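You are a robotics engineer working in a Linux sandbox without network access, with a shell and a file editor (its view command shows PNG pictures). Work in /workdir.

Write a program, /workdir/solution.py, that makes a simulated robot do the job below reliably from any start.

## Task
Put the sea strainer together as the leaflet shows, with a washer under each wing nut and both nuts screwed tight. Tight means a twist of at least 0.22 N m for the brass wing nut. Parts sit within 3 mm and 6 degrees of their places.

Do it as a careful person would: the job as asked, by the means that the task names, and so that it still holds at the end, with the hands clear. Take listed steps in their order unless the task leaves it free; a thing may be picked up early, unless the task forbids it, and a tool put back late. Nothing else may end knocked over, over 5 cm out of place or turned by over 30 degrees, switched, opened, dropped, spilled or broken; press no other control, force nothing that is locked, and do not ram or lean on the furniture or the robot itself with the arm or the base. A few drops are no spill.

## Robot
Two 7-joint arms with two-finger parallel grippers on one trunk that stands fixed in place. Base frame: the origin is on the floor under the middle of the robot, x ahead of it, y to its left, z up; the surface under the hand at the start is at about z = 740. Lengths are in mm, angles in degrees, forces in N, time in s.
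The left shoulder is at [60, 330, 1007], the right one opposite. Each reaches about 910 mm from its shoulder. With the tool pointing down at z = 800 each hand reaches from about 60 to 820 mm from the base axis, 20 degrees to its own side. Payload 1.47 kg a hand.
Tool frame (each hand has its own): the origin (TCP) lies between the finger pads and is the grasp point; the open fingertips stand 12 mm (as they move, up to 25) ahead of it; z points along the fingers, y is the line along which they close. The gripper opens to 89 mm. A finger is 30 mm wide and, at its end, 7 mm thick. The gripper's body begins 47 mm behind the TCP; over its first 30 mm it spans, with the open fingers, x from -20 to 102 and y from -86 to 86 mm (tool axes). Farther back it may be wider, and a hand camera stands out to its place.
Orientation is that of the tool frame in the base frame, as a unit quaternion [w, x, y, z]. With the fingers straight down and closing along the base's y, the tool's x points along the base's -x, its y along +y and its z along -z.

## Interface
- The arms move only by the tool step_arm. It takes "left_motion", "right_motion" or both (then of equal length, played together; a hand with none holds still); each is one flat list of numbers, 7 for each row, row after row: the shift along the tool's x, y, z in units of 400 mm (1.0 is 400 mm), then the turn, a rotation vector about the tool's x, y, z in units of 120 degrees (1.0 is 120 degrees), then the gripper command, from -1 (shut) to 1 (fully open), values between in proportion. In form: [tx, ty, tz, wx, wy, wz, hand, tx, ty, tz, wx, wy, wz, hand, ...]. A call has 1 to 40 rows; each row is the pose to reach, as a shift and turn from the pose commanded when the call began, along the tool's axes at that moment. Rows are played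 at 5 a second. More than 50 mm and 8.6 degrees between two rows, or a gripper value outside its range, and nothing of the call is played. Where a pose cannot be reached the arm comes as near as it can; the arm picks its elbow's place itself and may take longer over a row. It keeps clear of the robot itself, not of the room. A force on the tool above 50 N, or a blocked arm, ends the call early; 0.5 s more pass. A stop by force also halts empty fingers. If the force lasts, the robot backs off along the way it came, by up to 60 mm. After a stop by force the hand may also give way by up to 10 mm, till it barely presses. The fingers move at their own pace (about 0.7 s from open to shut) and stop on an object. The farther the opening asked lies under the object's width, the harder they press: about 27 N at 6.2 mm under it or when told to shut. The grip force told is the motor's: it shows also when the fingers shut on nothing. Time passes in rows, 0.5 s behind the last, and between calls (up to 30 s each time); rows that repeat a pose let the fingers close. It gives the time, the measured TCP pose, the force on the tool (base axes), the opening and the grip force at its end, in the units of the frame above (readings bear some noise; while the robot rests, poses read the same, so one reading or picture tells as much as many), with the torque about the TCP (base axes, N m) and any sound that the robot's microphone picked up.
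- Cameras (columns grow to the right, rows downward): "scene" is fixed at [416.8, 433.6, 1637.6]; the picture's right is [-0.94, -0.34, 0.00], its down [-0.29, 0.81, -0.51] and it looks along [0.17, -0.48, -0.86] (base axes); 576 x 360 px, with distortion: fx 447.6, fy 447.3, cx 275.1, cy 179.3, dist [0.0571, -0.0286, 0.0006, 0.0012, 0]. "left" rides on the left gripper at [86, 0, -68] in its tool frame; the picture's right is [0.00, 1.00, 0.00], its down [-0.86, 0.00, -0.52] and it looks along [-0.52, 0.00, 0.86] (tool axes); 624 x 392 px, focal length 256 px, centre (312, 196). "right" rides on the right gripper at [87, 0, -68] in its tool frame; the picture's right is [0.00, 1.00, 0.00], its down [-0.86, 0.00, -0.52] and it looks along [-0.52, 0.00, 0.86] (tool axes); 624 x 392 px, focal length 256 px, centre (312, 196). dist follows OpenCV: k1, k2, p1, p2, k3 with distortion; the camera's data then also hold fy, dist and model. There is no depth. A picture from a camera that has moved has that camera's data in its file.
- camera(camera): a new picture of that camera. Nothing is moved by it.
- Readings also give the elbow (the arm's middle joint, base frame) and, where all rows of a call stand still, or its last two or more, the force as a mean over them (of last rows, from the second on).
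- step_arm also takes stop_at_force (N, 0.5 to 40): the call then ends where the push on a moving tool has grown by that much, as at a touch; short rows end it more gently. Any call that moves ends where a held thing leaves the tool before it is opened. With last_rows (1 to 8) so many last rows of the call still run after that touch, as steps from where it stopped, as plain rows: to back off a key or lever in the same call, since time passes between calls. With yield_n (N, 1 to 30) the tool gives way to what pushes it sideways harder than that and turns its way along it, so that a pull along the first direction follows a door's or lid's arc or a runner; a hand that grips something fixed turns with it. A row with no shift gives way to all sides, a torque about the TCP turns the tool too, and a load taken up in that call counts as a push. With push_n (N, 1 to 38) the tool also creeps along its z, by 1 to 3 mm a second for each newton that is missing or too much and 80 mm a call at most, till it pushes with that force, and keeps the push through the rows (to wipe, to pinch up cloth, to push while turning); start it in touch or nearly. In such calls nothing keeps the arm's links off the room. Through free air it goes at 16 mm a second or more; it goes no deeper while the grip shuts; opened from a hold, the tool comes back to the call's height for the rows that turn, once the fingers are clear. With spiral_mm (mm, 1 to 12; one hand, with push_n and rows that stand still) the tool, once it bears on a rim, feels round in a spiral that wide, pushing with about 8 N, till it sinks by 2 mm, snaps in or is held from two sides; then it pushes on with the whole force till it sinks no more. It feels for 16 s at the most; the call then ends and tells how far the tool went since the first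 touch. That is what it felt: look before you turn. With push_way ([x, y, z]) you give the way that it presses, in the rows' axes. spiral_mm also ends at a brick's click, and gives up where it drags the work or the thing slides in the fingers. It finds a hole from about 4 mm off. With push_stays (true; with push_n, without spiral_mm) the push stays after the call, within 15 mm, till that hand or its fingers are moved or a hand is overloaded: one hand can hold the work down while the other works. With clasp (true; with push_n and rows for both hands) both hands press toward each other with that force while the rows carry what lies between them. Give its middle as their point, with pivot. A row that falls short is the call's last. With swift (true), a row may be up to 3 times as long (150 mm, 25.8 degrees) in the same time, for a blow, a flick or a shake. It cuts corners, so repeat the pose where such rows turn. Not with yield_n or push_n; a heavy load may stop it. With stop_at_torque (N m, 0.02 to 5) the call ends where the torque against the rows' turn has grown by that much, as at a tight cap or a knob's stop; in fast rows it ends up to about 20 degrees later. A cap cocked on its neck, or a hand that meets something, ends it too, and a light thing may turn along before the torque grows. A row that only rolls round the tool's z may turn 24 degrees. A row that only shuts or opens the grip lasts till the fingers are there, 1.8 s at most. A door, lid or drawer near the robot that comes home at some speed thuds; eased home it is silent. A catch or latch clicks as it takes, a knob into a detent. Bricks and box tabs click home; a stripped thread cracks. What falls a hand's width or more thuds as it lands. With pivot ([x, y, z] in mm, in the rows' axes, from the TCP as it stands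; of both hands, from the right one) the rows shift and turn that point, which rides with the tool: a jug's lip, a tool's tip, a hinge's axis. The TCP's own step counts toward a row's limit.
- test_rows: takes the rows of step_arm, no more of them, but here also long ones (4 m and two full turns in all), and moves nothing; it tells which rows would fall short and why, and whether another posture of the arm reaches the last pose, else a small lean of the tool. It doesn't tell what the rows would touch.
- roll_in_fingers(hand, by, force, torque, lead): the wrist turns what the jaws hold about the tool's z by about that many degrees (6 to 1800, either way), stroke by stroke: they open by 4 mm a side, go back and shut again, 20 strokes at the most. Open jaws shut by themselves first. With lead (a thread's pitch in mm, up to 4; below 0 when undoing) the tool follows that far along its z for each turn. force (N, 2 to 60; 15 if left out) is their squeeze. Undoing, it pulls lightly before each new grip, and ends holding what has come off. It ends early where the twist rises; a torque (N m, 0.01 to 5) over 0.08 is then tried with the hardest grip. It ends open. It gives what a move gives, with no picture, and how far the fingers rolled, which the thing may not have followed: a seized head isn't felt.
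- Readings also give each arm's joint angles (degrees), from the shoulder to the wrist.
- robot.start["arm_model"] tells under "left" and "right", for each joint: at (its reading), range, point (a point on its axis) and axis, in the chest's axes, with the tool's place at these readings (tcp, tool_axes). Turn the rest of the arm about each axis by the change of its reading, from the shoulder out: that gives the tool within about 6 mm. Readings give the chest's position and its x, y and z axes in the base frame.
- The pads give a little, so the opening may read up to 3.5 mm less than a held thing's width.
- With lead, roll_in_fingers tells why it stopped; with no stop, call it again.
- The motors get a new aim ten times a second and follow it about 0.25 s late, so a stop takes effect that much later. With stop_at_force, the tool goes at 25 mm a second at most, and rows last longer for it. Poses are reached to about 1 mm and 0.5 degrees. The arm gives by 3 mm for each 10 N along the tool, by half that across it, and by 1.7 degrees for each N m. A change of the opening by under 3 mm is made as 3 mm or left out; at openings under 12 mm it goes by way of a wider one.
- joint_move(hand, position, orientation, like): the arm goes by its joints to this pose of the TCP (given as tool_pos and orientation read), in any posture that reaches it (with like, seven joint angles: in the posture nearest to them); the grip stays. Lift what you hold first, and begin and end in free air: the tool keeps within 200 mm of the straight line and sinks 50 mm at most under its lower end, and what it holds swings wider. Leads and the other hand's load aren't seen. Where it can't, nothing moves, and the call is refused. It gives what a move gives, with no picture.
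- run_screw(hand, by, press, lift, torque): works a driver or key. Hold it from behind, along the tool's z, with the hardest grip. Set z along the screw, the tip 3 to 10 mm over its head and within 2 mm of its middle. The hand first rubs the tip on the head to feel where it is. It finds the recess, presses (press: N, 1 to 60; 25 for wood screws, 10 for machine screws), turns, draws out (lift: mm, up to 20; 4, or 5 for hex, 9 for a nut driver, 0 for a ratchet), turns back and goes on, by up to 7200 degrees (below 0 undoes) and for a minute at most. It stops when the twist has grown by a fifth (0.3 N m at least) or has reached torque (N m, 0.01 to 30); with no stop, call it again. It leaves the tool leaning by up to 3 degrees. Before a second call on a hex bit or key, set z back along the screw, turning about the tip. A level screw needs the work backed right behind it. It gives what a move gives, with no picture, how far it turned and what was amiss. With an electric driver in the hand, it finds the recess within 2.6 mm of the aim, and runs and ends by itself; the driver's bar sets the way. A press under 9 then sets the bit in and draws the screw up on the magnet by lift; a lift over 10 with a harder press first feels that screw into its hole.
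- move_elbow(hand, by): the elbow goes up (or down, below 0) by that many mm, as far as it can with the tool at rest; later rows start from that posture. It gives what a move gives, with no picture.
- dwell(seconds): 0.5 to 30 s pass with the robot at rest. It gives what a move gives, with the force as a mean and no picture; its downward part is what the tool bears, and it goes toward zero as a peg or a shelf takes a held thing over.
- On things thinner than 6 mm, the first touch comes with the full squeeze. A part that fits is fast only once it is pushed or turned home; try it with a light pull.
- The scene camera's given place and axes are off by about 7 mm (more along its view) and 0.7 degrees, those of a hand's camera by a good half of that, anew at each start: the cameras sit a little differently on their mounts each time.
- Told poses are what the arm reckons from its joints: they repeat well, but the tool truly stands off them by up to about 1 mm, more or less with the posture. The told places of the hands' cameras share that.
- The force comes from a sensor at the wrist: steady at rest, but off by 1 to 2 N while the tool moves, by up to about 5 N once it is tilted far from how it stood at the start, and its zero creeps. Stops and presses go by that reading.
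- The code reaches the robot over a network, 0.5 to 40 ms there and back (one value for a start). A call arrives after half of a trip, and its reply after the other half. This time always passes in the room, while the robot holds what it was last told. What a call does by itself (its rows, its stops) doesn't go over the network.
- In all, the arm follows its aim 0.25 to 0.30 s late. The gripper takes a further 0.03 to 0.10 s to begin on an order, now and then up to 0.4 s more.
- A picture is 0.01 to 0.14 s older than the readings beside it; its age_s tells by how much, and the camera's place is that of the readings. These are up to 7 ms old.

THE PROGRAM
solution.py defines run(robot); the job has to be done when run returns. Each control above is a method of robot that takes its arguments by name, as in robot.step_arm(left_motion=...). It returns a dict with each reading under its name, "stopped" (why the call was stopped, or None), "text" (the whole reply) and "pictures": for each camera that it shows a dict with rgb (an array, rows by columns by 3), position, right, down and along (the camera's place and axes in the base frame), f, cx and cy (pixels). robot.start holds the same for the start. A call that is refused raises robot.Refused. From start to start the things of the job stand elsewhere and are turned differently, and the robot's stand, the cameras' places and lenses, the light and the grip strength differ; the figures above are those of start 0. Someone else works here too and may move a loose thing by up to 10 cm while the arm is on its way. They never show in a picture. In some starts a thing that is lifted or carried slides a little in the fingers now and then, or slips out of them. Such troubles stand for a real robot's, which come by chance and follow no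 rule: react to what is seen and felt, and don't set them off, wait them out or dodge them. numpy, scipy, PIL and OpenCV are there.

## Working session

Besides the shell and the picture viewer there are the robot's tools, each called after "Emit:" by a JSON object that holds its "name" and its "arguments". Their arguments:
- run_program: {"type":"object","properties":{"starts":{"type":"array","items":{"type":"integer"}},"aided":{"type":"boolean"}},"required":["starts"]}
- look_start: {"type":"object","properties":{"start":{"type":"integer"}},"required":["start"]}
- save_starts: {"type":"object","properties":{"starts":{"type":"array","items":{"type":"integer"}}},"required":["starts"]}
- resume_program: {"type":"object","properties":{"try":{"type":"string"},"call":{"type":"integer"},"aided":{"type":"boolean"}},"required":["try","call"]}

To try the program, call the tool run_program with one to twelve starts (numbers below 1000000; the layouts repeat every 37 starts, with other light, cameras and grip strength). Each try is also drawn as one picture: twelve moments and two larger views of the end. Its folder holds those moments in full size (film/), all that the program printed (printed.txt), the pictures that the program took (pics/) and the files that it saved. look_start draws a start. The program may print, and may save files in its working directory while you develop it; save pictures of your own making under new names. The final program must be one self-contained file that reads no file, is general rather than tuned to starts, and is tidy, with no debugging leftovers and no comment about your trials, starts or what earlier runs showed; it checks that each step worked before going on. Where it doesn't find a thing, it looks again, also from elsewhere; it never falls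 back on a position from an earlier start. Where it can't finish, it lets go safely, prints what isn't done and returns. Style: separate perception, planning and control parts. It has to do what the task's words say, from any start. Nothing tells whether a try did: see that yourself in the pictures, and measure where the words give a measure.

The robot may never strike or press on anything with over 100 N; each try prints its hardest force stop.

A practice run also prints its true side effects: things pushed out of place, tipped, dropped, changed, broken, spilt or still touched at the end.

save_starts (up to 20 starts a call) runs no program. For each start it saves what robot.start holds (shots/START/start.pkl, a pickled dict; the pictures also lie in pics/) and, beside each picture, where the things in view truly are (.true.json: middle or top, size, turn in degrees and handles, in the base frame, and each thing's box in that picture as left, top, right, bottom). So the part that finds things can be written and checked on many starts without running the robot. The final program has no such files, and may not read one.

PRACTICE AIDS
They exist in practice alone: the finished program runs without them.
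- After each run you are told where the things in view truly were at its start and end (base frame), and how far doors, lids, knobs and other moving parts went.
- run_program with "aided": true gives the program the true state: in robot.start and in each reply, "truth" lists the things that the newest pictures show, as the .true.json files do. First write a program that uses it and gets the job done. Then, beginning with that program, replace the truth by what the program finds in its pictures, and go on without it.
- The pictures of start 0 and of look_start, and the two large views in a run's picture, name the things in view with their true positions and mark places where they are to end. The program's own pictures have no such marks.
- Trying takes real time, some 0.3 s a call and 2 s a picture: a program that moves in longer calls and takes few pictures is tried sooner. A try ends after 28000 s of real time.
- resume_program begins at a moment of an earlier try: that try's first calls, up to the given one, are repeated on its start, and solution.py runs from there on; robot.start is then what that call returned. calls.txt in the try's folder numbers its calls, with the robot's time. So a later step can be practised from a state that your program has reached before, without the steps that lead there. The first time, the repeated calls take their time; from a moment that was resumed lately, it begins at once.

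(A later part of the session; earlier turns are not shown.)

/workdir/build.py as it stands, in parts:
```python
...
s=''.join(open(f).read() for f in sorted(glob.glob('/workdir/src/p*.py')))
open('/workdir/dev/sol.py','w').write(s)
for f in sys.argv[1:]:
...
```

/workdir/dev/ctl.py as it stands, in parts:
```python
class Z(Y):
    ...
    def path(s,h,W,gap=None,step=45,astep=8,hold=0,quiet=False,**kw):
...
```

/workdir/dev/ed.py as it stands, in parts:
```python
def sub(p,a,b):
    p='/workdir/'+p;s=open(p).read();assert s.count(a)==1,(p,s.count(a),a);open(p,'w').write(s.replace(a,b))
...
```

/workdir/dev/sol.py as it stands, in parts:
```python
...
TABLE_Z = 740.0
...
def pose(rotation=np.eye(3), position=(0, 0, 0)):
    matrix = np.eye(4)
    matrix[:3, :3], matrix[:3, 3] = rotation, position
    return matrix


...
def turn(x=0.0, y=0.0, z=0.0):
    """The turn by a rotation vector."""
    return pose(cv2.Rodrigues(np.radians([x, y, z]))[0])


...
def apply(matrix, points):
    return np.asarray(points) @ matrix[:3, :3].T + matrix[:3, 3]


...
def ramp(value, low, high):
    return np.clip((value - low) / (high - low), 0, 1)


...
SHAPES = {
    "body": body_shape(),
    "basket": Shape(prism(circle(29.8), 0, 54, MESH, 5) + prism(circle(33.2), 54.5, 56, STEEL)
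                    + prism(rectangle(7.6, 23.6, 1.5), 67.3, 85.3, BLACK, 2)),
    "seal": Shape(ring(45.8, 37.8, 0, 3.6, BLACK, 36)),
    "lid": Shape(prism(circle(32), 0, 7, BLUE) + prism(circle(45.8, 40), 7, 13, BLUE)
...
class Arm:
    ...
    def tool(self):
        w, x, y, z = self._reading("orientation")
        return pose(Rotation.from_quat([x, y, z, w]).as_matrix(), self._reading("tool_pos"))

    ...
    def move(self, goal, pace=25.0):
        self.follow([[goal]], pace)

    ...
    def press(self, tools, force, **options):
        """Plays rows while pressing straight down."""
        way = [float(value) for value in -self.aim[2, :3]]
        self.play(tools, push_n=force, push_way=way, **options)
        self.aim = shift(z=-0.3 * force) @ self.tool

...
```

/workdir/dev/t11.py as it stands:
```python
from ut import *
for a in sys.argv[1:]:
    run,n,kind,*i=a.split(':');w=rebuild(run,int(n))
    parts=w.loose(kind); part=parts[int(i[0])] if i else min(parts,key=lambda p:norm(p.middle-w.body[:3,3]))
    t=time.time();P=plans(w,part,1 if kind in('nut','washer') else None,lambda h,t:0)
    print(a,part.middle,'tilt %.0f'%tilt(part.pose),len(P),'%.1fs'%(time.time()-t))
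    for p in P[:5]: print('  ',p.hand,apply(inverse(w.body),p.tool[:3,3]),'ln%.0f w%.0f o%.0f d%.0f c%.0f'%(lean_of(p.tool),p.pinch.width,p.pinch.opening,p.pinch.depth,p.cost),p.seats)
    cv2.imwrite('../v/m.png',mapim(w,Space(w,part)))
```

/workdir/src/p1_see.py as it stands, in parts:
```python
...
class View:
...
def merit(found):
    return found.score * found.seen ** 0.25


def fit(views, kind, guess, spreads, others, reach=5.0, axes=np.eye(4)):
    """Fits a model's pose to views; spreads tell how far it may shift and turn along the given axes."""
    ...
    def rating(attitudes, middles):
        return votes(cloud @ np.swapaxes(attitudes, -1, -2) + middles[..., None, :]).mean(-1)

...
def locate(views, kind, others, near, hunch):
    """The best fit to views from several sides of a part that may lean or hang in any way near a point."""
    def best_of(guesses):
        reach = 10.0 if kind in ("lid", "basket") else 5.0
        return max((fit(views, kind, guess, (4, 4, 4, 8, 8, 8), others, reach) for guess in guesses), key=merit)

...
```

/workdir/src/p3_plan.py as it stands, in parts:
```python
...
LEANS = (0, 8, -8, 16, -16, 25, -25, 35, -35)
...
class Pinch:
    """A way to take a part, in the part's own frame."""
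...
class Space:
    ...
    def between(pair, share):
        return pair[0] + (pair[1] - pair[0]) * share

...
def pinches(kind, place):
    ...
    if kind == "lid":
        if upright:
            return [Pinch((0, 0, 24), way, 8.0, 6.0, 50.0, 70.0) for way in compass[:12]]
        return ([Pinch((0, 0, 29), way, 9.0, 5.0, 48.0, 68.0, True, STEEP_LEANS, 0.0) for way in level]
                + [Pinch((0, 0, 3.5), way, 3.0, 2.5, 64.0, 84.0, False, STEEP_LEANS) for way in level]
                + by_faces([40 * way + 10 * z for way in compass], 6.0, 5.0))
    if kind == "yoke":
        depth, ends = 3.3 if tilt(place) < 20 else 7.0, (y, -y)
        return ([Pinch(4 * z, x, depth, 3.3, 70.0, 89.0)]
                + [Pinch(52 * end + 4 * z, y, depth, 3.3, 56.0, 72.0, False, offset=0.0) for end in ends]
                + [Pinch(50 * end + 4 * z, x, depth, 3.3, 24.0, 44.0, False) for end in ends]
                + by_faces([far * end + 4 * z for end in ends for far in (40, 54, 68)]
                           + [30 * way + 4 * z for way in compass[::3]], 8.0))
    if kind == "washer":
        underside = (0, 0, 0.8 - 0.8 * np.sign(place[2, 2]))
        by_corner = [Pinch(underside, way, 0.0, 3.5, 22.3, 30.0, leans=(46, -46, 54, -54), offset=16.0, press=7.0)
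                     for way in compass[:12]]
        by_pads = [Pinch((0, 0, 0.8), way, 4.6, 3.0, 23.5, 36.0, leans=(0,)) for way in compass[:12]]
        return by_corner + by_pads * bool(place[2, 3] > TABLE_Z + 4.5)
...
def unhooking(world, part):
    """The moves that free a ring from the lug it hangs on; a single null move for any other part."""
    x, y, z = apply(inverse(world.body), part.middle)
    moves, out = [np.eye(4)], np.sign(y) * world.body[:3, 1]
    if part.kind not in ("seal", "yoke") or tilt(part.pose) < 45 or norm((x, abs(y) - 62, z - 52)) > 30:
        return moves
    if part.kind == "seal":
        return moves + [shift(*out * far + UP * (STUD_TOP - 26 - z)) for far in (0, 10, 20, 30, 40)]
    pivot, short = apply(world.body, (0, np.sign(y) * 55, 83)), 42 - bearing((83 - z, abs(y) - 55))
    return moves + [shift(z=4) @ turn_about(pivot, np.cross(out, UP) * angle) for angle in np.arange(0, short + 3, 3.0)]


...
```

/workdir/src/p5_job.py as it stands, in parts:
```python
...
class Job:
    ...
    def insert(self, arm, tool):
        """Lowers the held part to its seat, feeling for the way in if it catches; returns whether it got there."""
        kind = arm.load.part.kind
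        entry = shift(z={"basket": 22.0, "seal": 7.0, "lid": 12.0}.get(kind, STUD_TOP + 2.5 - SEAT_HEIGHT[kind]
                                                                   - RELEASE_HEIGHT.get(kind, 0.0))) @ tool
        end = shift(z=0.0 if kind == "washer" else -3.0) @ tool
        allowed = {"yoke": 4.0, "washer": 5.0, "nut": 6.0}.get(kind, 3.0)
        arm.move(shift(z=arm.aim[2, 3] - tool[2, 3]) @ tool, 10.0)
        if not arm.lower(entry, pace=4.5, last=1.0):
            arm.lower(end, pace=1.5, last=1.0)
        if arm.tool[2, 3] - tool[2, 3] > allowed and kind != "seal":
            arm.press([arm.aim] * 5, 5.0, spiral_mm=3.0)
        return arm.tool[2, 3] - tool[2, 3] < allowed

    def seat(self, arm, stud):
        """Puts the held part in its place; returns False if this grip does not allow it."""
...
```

```bash
cd /workdir; f(){ echo "#### $1"; sed -n "/$2/,/$3/p" runs/037_start$1/log.txt | grep -v -e untwist | cut -c1-200 | head -${4:-30}; }; f 142 'install (.seal' DROP; f 155 'install (.seal' DROP; f 152 'install (.seal' DROP;  f 154 'install (.basket' 'install (.seal'; f 152 'install (.yoke' DROP 40; f 151 'LANDED seal' 'xx' 40
```

```text
#### 142
[53] == install ('seal',) clock 87.7 real 117 cpu 26
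[57]   hover True 105.0 left [537.5 257.4 765.2] hd-75 ln0 w10 c6
[60]   hover True 52.0 left [538.5 256.5 765.6] hd-75 ln0 w10 c0
[61] take v16 left [536.6 255.4 765.2] hd-75 ln0 seats w10 e0 c0 sc0.97 [497.5 244.9 741.9] tl0 | err[ 1.5  2.9 -1.1] tl0
[64]   closed 0.0 22.9 z 764.7 F [ 0.2 -0.1  0.2]
Trying again: the fingers did not close on the seal.
[68]   hover True 105.0 left [458.4 234.5 765.2] hd-75 ln0 w10 c0
[69]   lost seal v17 [497.5 244.9 741.9]
[71]   hover True 52.0 left [490.  192.5 765.2] hd-75 ln0 w10 c0
[72] take v18 left [490.1 193.2 765.2] hd-75 ln0 seats w10 e0 c0 sc0.96 [451.  182.7 741.9] tl0 | err[-0.  -0.3 -0.1] tl0
[75]   closed 10.5 27.7 z 765.0 F [-0.8  0.7  2.9]
[77]   held v19 0.96/0.8 slid [-0.8 -0.3  0.7] [-0.  -0.1  0.5] [450.8 181.4 757.2] tl0 | err[-1.2 -0.6 -1.8] tl0
[80] DROP seal at [-19.8  50.9 134.6]
#### 155
[51] == install ('seal',) clock 84.6 real 113 cpu 25
[55]   hover True 105.0 left [628.2 302.  773.5] hd-105 ln8 w10 c8
[58]   hover True 52.0 left [627.3 303.6 776.5] hd-105 ln7 w10 c1
[59] take v16 left [627.  304.3 777.3] hd-105 ln8 seats w10 e0 c1 sc0.83 [590.7 312.6 749.5] tl8 | err[0.7 0.6 0.5] tl8
[62]   closed 0.0 18.7 z 778.1 F [ 0.1 -0.1  0.1]
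Trying again: the fingers did not close on the seal.
[66]   hover True 105.0 left [616.5 286.2 777.8] hd-135 ln8 w10 c2
[69]   hover True 52.0 left [622.3 285.7 774.1] hd-135 ln6 w10 c1
[70] take v18 left [621.9 286.1 775.4] hd-135 ln7 seats w10 e0 c1 sc0.93 [595.  312.4 748.1] tl7 | err[-0.   0.4 -0.9] tl7
[73]   closed 10.3 23.0 z 775.3 F [0.1 0.1 0.1]
[75]   held v19 0.94/0.8 slid [ 1.1 -0.4  0.4] [ 0.5 -0.8 -0. ] [595.3 313.9 763.5] tl6 | err[ 0.3 -0.1 -2.5] tl6
[78] DROP seal at [  3.8  49.7 132.9]
#### 152
[52] == install ('seal',) clock 86.6 real 124 cpu 26
[56]   hover True 105.0 left [659.4 227.8 765.9] hd-75 ln0 w10 c28
[59]   hover True 52.0 left [659.6 227.8 765.2] hd-75 ln0 w10 c22
[60] take v16 left [659.9 227.6 765.2] hd-75 ln0 seats w10 e0 c22 sc0.86 [620.8 217.1 741.9] tl0 | err[ 0.8  0.1 -0.1] tl0
Trying again: a finger met something over the seal.
[65]   hover True 105.0 left [581.7 206.6 765.2] hd-75 ln0 w10 c22
[68]   hover True 52.0 left [581.4 206.7 765.2] hd-75 ln0 w10 c22
[69] take v18 left [581.2 207.  765.3] hd-75 ln1 seats w10 e0 c22 sc0.89 [620.5 217.5 742.3] tl1 | err[0.5 0.5 0.3] tl0
[72]   closed 10.4 28.0 z 765.2 F [-0.4  0.4  0.3]
[74]   held v19 0.92/0.8 slid [-0.1  1.   0.6] [ 0.1 -0.1 -1.7] [621.5 217.9 757.4] tl0 | err[ 0.5 -0.1 -1.6] tl0
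[77] DROP seal at [ -6.9  54.9 131.2]
#### 154
[30] == install ('basket',) clock 35.6 real 79 cpu 21
[32]   hover True 105.0 right [ 445.4 -156.   834.2] hd177 ln0 w8 c3
[35]   hover True 52.0 right [ 444.4 -157.7  834.3] hd175 ln1 w8 c0
[36] take v11 right [ 443.4 -157.9  834.5] hd175 ln1 seats w8 e0 c0 sc0.70 [ 444.  -157.7  783.1] tl1 | err[0.  0.3 0.1] tl0 dyaw0.5
[39]   closed 8.1 28.2 z 834.6 F [-0.1  0.4 -0.1]
[41]   held v12 0.72/0.7 slid [-0.6 -0.1  1.1] [ 0.   0.5 -0. ] [ 443.3 -157.6  798.4] tl2 | err[-0.7  0.4 -0.6] tl0 dyaw0.3
[44]   held v13 0.84/0.7 slid [0.2 0.2 0.5] [ 0.1  0.3 -0. ] [571.9  11.1 909.9] tl1 | err[-0.1 -0.9 -1.1] tl1 dyaw-0.1
[48]     the right tool went since the first touch: [-0.3, -3.9, -0.8]
[48]   pressed [569.9   8.1 848.7] [-1.8  3.5  3.2]
[48]   insert True [569.6  12.1 849.7] hd-90 ln1 off [ 0.3 -4.  -1. ] F [-1.8  3.5  3.2] gap 8.1
[48]   let_go [569.9   8.1 848.7] hd-85 ln1 gap 8.1 F [-1.8  3.5  3.2]
[52]   on_seat v14 0.72/0.8 [ 0.  -0.1 -1.9] [570.5   8.3 794.3] tl1 | err[ 0.5  0.3 -2.7] tl0 dyaw0.2
[55]   on_seat v15 0.95/0.7 [-0.2 -1.2 -0.6] [568.5   9.7 795.4] tl0 | err[-1.5  1.7 -1.6] tl0 dyaw0.1
Trying again: the basket does not sit in its place.
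[57]   hover True 105.0 right [570.1   9.3 846.9] hd95 ln0 w8 c1
[60]   hover True 52.0 right [569.9   9.1 847.2] hd95 ln1 w8 c0
[61] take v17 right [570.1  10.5 847.8] hd94 ln3 seats w8 e0 c0 sc0.78 [570.8   7.6 796.5] tl3 | err[ 0.8 -0.4 -0.5] tl0 dyaw-0.8
[64]   closed 8.1 27.9 z 847.8 F [-0.4  0.3 -0.1]
[66]   held v18 0.84/0.7 slid [-1.8  0.1 -0.4] [-0.  -0.8 -0. ] [571.    8.6 884.4] tl2 | err[ 0.   0.6 -0.6] tl0 dyaw0.3
[69]   held v19 0.87/0.7 slid [-0.4  0.1  0.4] [-0.1 -0.5 -0. ] [570.6  11.2 910.2] tl1 | err[ 0.6  0.2 -0.8] tl3 dyaw-0.1
[72]   insert True [571.   10.7 848.2] hd90 ln1 off [0.2 0.4 0.8] F [-0.2  0.1  0.5] gap 8.1
[72]   let_go [571.2  11.1 849. ] hd90 ln1 gap 8.1 F [-0.2  0.1  0.5]
[76]   on_seat v20 0.77/0.8 [ 0.8 -1.1 -2.2] [570.9  10.  794.3] tl0 | err[-0.1 -1.  -2.7] tl0 dyaw0.6
[76] == install ('seal',) clock 137.1 real 177 cpu 28
#### 152
[210] == install ('yoke',) clock 315.5 real 358 cpu 66
[212]   hover True 105.0 right [ 795.9 -264.7  773.5] hd-149 ln21 w56 c125
[215]   hover True 52.0 right [ 798.7 -266.6  773.8] hd-149 ln20 w56 c125
[216] take v53 right [ 798.7 -266.5  773.5] hd-149 ln20 DETOUR w56 e0 c125 sc0.92 [ 831.  -306.7  748.3] tl6 | err[-0.   1.3  0.3] tl5 dyaw-0.2
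[219]   closed 0.0 22.1 z 778.3 F [ 0.1 -2.4  5.1]
Trying again: the fingers did not close on the yoke.
[223]   hover True 105.0 right [ 850.6 -356.5  769.3] hd-149 ln30 w56 c148
[226]   hover True 52.0 right [ 797.8 -246.4  770.1] hd-170 ln21 w56 c126
[227] take v55 right [ 797.1 -246.9  769.4] hd-170 ln22 DETOUR w56 e0 c125 sc0.85 [ 812.8 -296.6  745.9] tl3 | err[-0.2  0.4 -0.1] tl3 dyaw-0.1
[230]   closed 0.0 22.2 z 775.8 F [-1.6  0.9  6.8]
Trying again: the fingers did not close on the yoke.
[231]   study yoke
[241]   fallen yoke [56, 57, 58] 0.95 [ 816.9 -313.4  744.3] tl3 | err[-0.1  0.6 -1.7] tl3 dyaw-0.2
[243]   hover True 105.0 right [ 811.1 -261.4  767.1] hd179 ln22 w56 c128
[246]   hover True 52.0 right [ 811.3 -261.1  769. ] hd179 ln21 w56 c125
[247] take v60 right [ 811.2 -261.1  768.7] hd179 ln22 DETOUR w56 e0 c125 sc0.90 [ 817.  -313.3  746.1] tl3 | err[-0.   0.7  0.1] tl3 dyaw-0.2
[250]   closed 0.0 22.5 z 778.2 F [ 1.1 -2.2  7.8]
Trying again: the fingers did not close on the yoke.
Trying again: the right arm fell short of its pose.
[256]   hover True 105.0 right [ 809.  -365.1  768.8] hd179 ln22 w56 c125
[259]   hover True 52.0 right [ 810.8 -294.2  767.7] hd-110 ln32 w70 c54
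[260] take v62 right [ 810.9 -293.6  768.6] hd-110 ln32 seats w70 e0 c52 sc0.87 [ 811.1 -293.2  748.6] tl3 | err[0.1 0.8 0.6] tl3 dyaw0.1
[263]   closed 70.0 27.4 z 769.4 F [ 0.5 -0.6 -0.6]
[265]   held v63 0.98/0.7 slid [-0.5 -0.1  0.9] [-0.1  0.6  0. ] [ 811.3 -292.9  764.1] tl3 | err[ 0.3  1.1 -0.9] tl3 dyaw-0.1
[268] DROP yoke at [ 26.  -38.  138.5]
#### 151
[73] LANDED seal v18 [(array([ 1.2, 55.8, 45. ]), 77, 178.0)]
[83]   fallen seal [18, 19, 20, 21] 0.92 [570.5  66.3 784.9] tl78 | err[-0.5  0.3 -0.1] tl77
[85]   hover True 105.0 right [581.4  52.3 846.5] hd178 ln12 w4 c406
[88]   hover True 52.0 right [583.   52.1 846.6] hd179 ln15 w4 c413
[91]   hover True 52.0 right [546.4  54.2 843.2] hd176 ln21 w4 c441
[94]   hover True 52.0 right [583.2  51.7 846.3] hd179 ln15 w4 c414
[97]   hover True 52.0 right [546.8  53.8 843.2] hd176 ln21 w4 c441
[98] take v26 right [546.7  54.  843.3] hd175 ln21 DETOUR w4 e0 c439 sc0.85 [570.5  66.7 785.1] tl77 | err[-0.5  0.7  0.1] tl77
Trying again: a finger met something over the seal.
[103]   hover True 105.0 right [546.7  54.  843.3] hd175 ln21 w4 c469
[106]   hover True 52.0 right [546.7  54.1 843.3] hd175 ln21 w4 c469
[107] take v28 right [546.6  53.9 843.2] hd176 ln21 DETOUR w4 e0 c470 sc0.84 [570.6  66.6 785.1] tl77 | err[-0.4  0.6  0.1] tl77
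Trying again: a finger met something over the seal.
[109]   study seal
[120]   fallen seal [29, 30, 31] 0.91 [570.5  66.4 784.1] tl77 | err[-0.5  0.4 -0.9] tl77
[122]   hover True 105.0 right [547.2  54.2 842.7] hd176 ln20 w4 c499
[125]   hover True 52.0 right [561.2  52.4 847.6] hd177 ln15 w4 c404
[128]   hover True 52.0 right [572.3  51.7 848.1] hd177 ln15 w4 c404
[129] take v34 right [572.9  51.5 847.9] hd177 ln16 DETOUR w4 e0 c404 sc0.88 [570.8  66.5 785.1] tl77 | err[-0.2  0.5  0.1] tl77
Trying again: a finger met something over the seal.
[134]   hover True 105.0 right [558.9  52.3 847.1] hd176 ln21 w4 c405
[137]   hover True 52.0 right [558.8  52.3 847.1] hd176 ln21 w4 c405
[140]   hover True 52.0 right [563.3  52.  847.4] hd177 ln13 w4 c434
[141] take v37 right [563.5  52.  847.4] hd177 ln13 DETOUR w4 e0 c433 sc0.87 [570.8  66.6 785.1] tl77 | err[-0.2  0.6  0.1] tl77
Trying again: the right arm fell short of its pose.
Trying again: the right arm fell short of its pose.
[147]   hover True 105.0 right [563.5  52.  847.4] hd177 ln13 w4 c463
[150]   hover True 52.0 right [563.3  52.1 847.5] hd177 ln13 w4 c463
[153]   hover True 52.0 right [558.8  52.3 847.1] hd176 ln21 w4 c435
[154] take v40 right [558.7  52.4 847.1] hd176 ln21 DETOUR w4 e0 c435 sc0.86 [570.7  66.7 785.1] tl77 | err[-0.3  0.7  0.1] tl77
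Trying again: a finger met something over the seal.
[156]   study seal
[167]   fallen seal [41, 42, 43] 0.94 [570.5  66.3 784.4] tl77 | err[-0.5  0.3 -0.6] tl77
[169]   hover True 105.0 right [541.6  55.1 839.7] hd176 ln20 w4 c537
[172]   hover True 52.0 right [541.7  54.8 840.4] hd176 ln20 w4 c535
[175]   hover True 52.0 right [554.9  53.  845.8] hd177 ln15 w4 c533
[176] take v46 right [555.2  52.8 845.8] hd177 ln15 DETOUR w4 e0 c532 sc0.87 [570.7  66.5 785.1] tl77 | err[-0.3  0.5  0.1] tl77
Trying again: a finger met something over the seal.
[181]   hover True 105.0 right [555.2  52.8 845.8] hd177 ln15 w4 c562
[184]   hover True 52.0 right [566.2  51.8 847.9] hd176 ln16 w4 c524
```

```bash
cd /workdir; cat > /tmp/e.py <<'E'
import sys; sys.path.insert(0,'/workdir/dev')
from ed import *
sub('src/p3_plan.py','''    if part.kind == "seal":
        heights = np.array''','''    if part.kind == "seal" and standing:
        heights = np.array''')
sub('src/p3_plan.py','''        return ([Pinch(4 * z, x, depth, 3.3, 70.0, 89.0)]
                + [Pinch(52 * end + 4 * z, y, depth, 3.3, 56.0, 72.0, False, offset=0.0) for end in ends]
''','''        return ([Pinch(4 * z, turn(z=angle)[:3, 0], depth, 3.3, 70.0, 89.0, cost=abs(angle)) for angle in (0, 20, -20, 40, -40)]
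                + [Pinch(52 * end + 4 * z, y, depth, 3.3, 56.0, 72.0, False, LEANS[:3], 0.0) for end in ends]
''')
sub('src/p5_job.py','''            arm.press([arm.aim] * 5, 5.0, spiral_mm=3.0)
''','''            arm.press([arm.aim] * 5, 5.0, spiral_mm=3.0)
            if kind == "basket":
                arm.move(pose(tool[:3, :3], (*tool[:2, 3], arm.tool[2, 3])), 2.0)
''')
between('src/p1_see.py','    def best_of(guesses):','    rough = ','''    def rating(found):
        foot = apply(found.pose, SHAPES[kind].points)[:, 2].min() - TABLE_Z
        return merit(found) * ramp(foot, -9, -3) - 0.06 * ramp(foot, 3, 15)

    def best_of(guesses):
        reach = 10.0 if kind in ("lid", "basket") else 5.0
        return max((fit(views, kind, guess, (4, 4, 4, 8, 8, 8), others, reach) for guess in guesses), key=rating)

''')
sub('src/p1_see.py','''        return merit(found) * ramp(foot, -9, -3) - 0.06 * ramp(foot, 3, 15)''','''        return merit(found) - 0.3 * ramp(-foot, 3, 9) - 0.06 * ramp(foot, 3, 15)''')
E
python /tmp/e.py; python build.py; cd dev; python t11.py 037_start151:21:seal 037_start150:21:seal 037_start152:23:seal 037_start146:21:seal 036_start151:28:seal 036_start150:61:seal 037_start152:53:yoke; python show.py 037_start146 3 1 42 43 44 49 50 51; grep -A25 'LANDED lid' ../runs/037_start146/log.txt | cut -c1-200
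```

```text
037_start151:21:seal [570.5  66.3 784.9] tilt 78 11 1.7s
   left [ 11.4  42.1 106.5] ln12 w4 o13 d2 c403 False
   right [ 11.4  42.1 106.5] ln12 w4 o13 d2 c403 False
   left [-24.7  44.3 102.5] ln20 w4 o13 d2 c405 False
   right [-24.7  44.3 102.5] ln20 w4 o13 d2 c405 False
   right [-24.7  44.3 102.5] ln20 w4 o13 d2 c406 False
037_start150:21:seal [568.   16.7 783.8] tilt 79 0 1.7s
037_start152:23:seal [668.9 -31.1 784.5] tilt 79 4 1.5s
   right [-20.5  42.4 103.4] ln19 w4 o13 d2 c405 False
   right [38.1 61.3 77.8] ln14 w4 o13 d9 c405 False
   left [-20.5  42.4 103.4] ln19 w4 o13 d2 c416 False
   left [-20.5  42.4 103.4] ln19 w4 o13 d2 c418 False
037_start146:21:seal [566.8 123.2 784.5] tilt 79 59 1.8s
   left [35.6 72.4 81.1] ln11 w4 o22 d2 c203 False
   left [36.7 72.9 81.2] ln13 w4 o22 d2 c203 False
   left [35.6 72.4 81.1] ln11 w4 o22 d2 c204 False
   left [36.7 72.9 81.2] ln13 w4 o22 d2 c204 False
   left [39.7 78.8 59.6] ln19 w4 o22 d2 c205 False
036_start151:28:seal [570.5  65.5 784.8] tilt 81 33 1.6s
   right [-52.3  58.7  63.5] ln36 w4 o13 d2 c253 False
   right [-52.3  58.7  63.5] ln36 w4 o13 d2 c254 False
   right [-50.4  60.3  52.9] ln36 w4 o13 d2 c254 False
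   right [-50.4  60.3  52.9] ln36 w4 o13 d2 c255 False
   left [-52.3  58.7  63.5] ln36 w4 o13 d2 c259 False
036_start150:61:seal [567.1  17.8 784.5] tilt 80 12 1.7s
   left [43.4 62.9 72.4] ln19 w4 o13 d2 c254 False
   left [43.4 62.9 72.4] ln19 w4 o13 d2 c255 False
   left [-15.9  44.2 105.1] ln10 w4 o13 d2 c402 False
   right [-15.9  44.2 105.1] ln10 w4 o13 d2 c402 False
   left [-15.9  44.2 105.1] ln10 w4 o13 d2 c404 False
037_start152:53:yoke [ 831.  -306.7  748.3] tilt 6 5 0.0s
   right [ 161.1 -216.1   29.1] ln31 w70 o89 d3 c60 True
   right [ 161.1 -216.1   29.1] ln31 w70 o89 d3 c64 True
   right [ 160.8 -216.6   29.1] ln30 w70 o89 d3 c66 True
   right [ 133.9 -170.    36.6] ln33 w24 o44 d3 c159 False
   right [ 133.9 -170.    36.6] ln33 w24 o44 d3 c160 False
[178] LANDED lid v42 [(array([65.1, 49.3, 44. ]), 58, -139.0)]
[186]   hover True 105.0 left [639.2 118.4 797.3] hd55 ln55 w64 c299
[189]   hover True 52.0 left [636.9 114.9 802.3] hd55 ln45 w64 c292
[190] take v46 left [637.  114.8 802.4] hd55 ln45 DETOUR w64 e0 c292 sc0.69 [626.9 100.4 776.3] tl122 | err[-8.1 -9.6 -7.7] tl58
[193]   closed 44.8 27.5 z 803.1 F [-0.6  0.6 -0.2]
Trying again: the fingers did not close on the lid.
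[197]   hover True 105.0 left [637.  114.8 802.4] hd55 ln45 w64 c322
[200]   hover True 52.0 left [636.2 119.6 783.3] hd45 ln1 w64 c244
[201] take v48 left [636.2 119.6 783.3] hd45 ln1 DETOUR w64 e0 c243 sc0.94 [634.8 119.1 752.3] tl174 | err[ -3.2  -1.9 -11.7] tl13
[204]   closed 49.6 26.7 z 787.4 F [1.  0.7 5.9]
Trying again: the fingers did not close on the lid.
[205]   study lid
[215]   fallen lid [49, 50, 51] 0.98 [635.  119.1 750.1] tl168 | err[ -3.   -0.9 -13.9] tl12
[217]   hover True 105.0 left [642.3 125.1 782. ] hd-102 ln46 w64 c240
[220]   hover True 52.0 left [643.2 128.7 785.1] hd-102 ln46 w64 c239
[221] take v53 left [643.7 132.4 785.1] hd-102 ln46 DETOUR w64 e0 c239 sc0.81 [636.3 126.4 753.3] tl168 | err[ -1.7   6.4 -10.7] tl12
[224]   closed 49.6 28.0 z 786.2 F [-1.3  0.6  2.4]
Trying again: the fingers did not close on the lid.
[228]   hover True 105.0 left [643.7 132.4 785.1] hd-102 ln46 w64 c269
[231]   hover True 52.0 left [642.4 128.1 785.4] hd-102 ln46 w64 c270
[232] take v55 left [642.6 131.4 785. ] hd-102 ln46 DETOUR w64 e0 c269 sc0.77 [635.2 125.4 753.1] tl167 | err[ -1.8   6.4 -10.9] tl12
[235]   closed 49.6 27.7 z 786.3 F [-1.3  0.5  2.7]
Trying again: the fingers did not close on the lid.
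[240]   hover True 105.0 left [638.9 125.6 783.9] hd44 ln4 w64 c275
[244]   hover True 52.0 left [638.6 119.9 785.8] hd-103 ln36 w64 c272
[245] take v57 left [639.  118.6 787.7] hd-103 ln33 seats w50 e0 c45 sc0.95 [635.  118.6 764.1] tl12 | err[-0.   0.6  0.1] tl12
```

View /workdir/v/m.png

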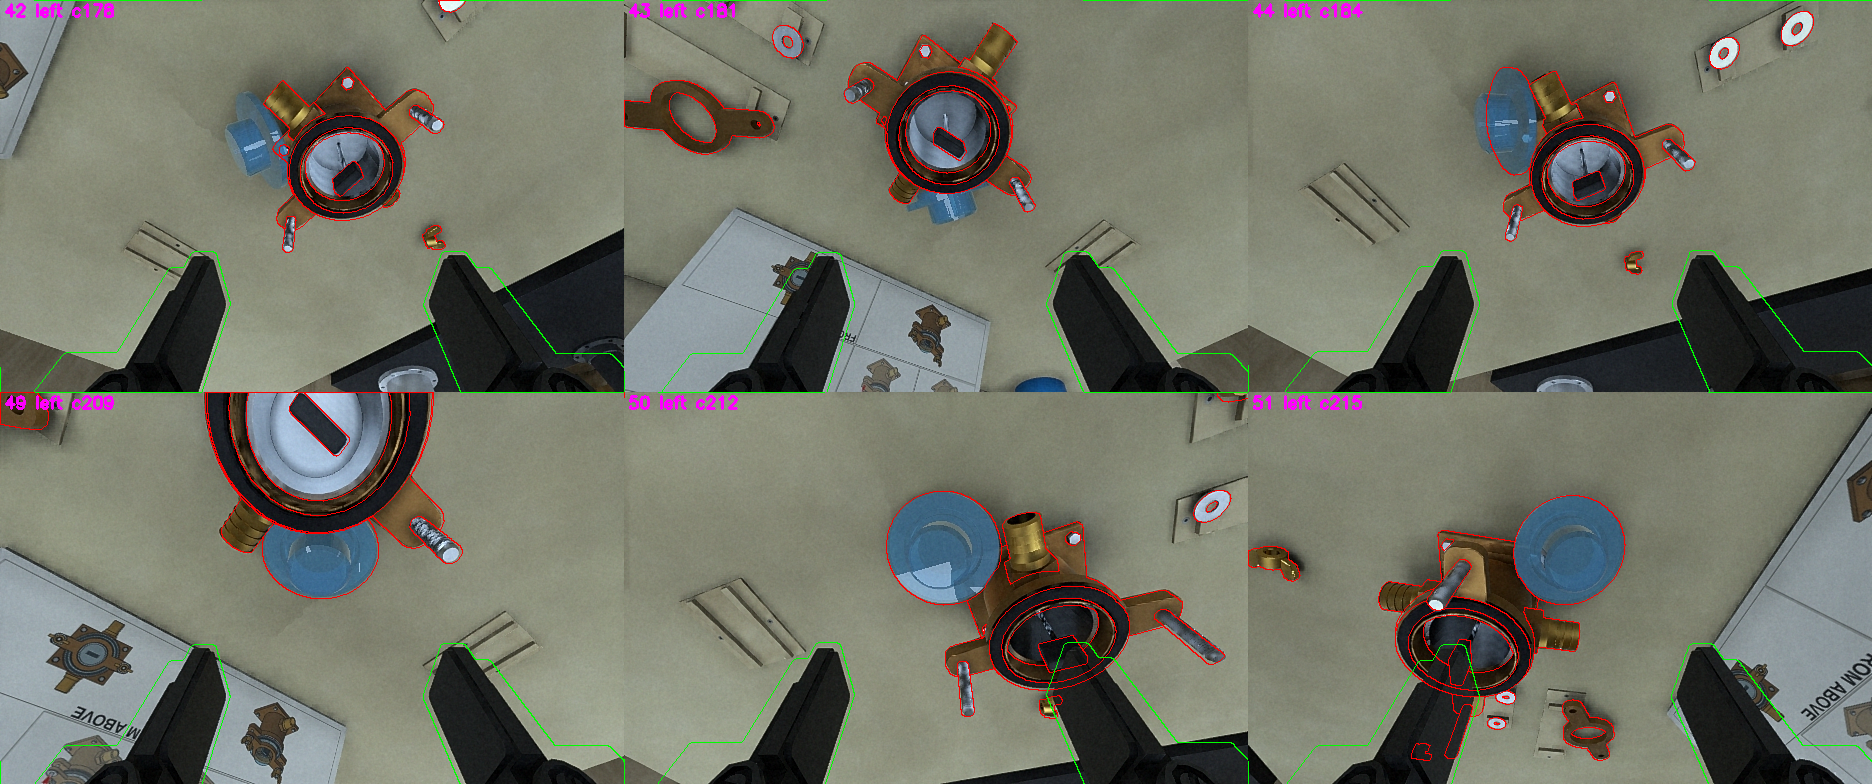

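```bash
cd /workdir; ls; wc -l src/*.py; ls runs | tail -20; cat build.py
```

```text
build.py
crop.py
dev
mont.py
pics
runs
shots
solution.py
src
src_035
start0
v
   220 src/p0_base.py
   479 src/p1_see.py
   275 src/p2_world.py
   533 src/p3_plan.py
   213 src/p4_ctl.py
   593 src/p5_job.py
  2313 total
035_start138
035_start139
035_start140
035_start141
036_start142
036_start144
036_start146
036_start147
036_start150
036_start151
036_start152
036_start161
037_start142
037_start146
037_start150
037_start151
037_start152
037_start153
037_start154
037_start155
import glob,sys
s=''.join(open(f).read() for f in sorted(glob.glob('/workdir/src/p*.py')))
open('/workdir/dev/sol.py','w').write(s)
for f in sys.argv[1:]:
    if f!='final': s+='\n\n'+open(f).read()
if sys.argv[1:]: open('/workdir/solution.py','w').write(s)
```

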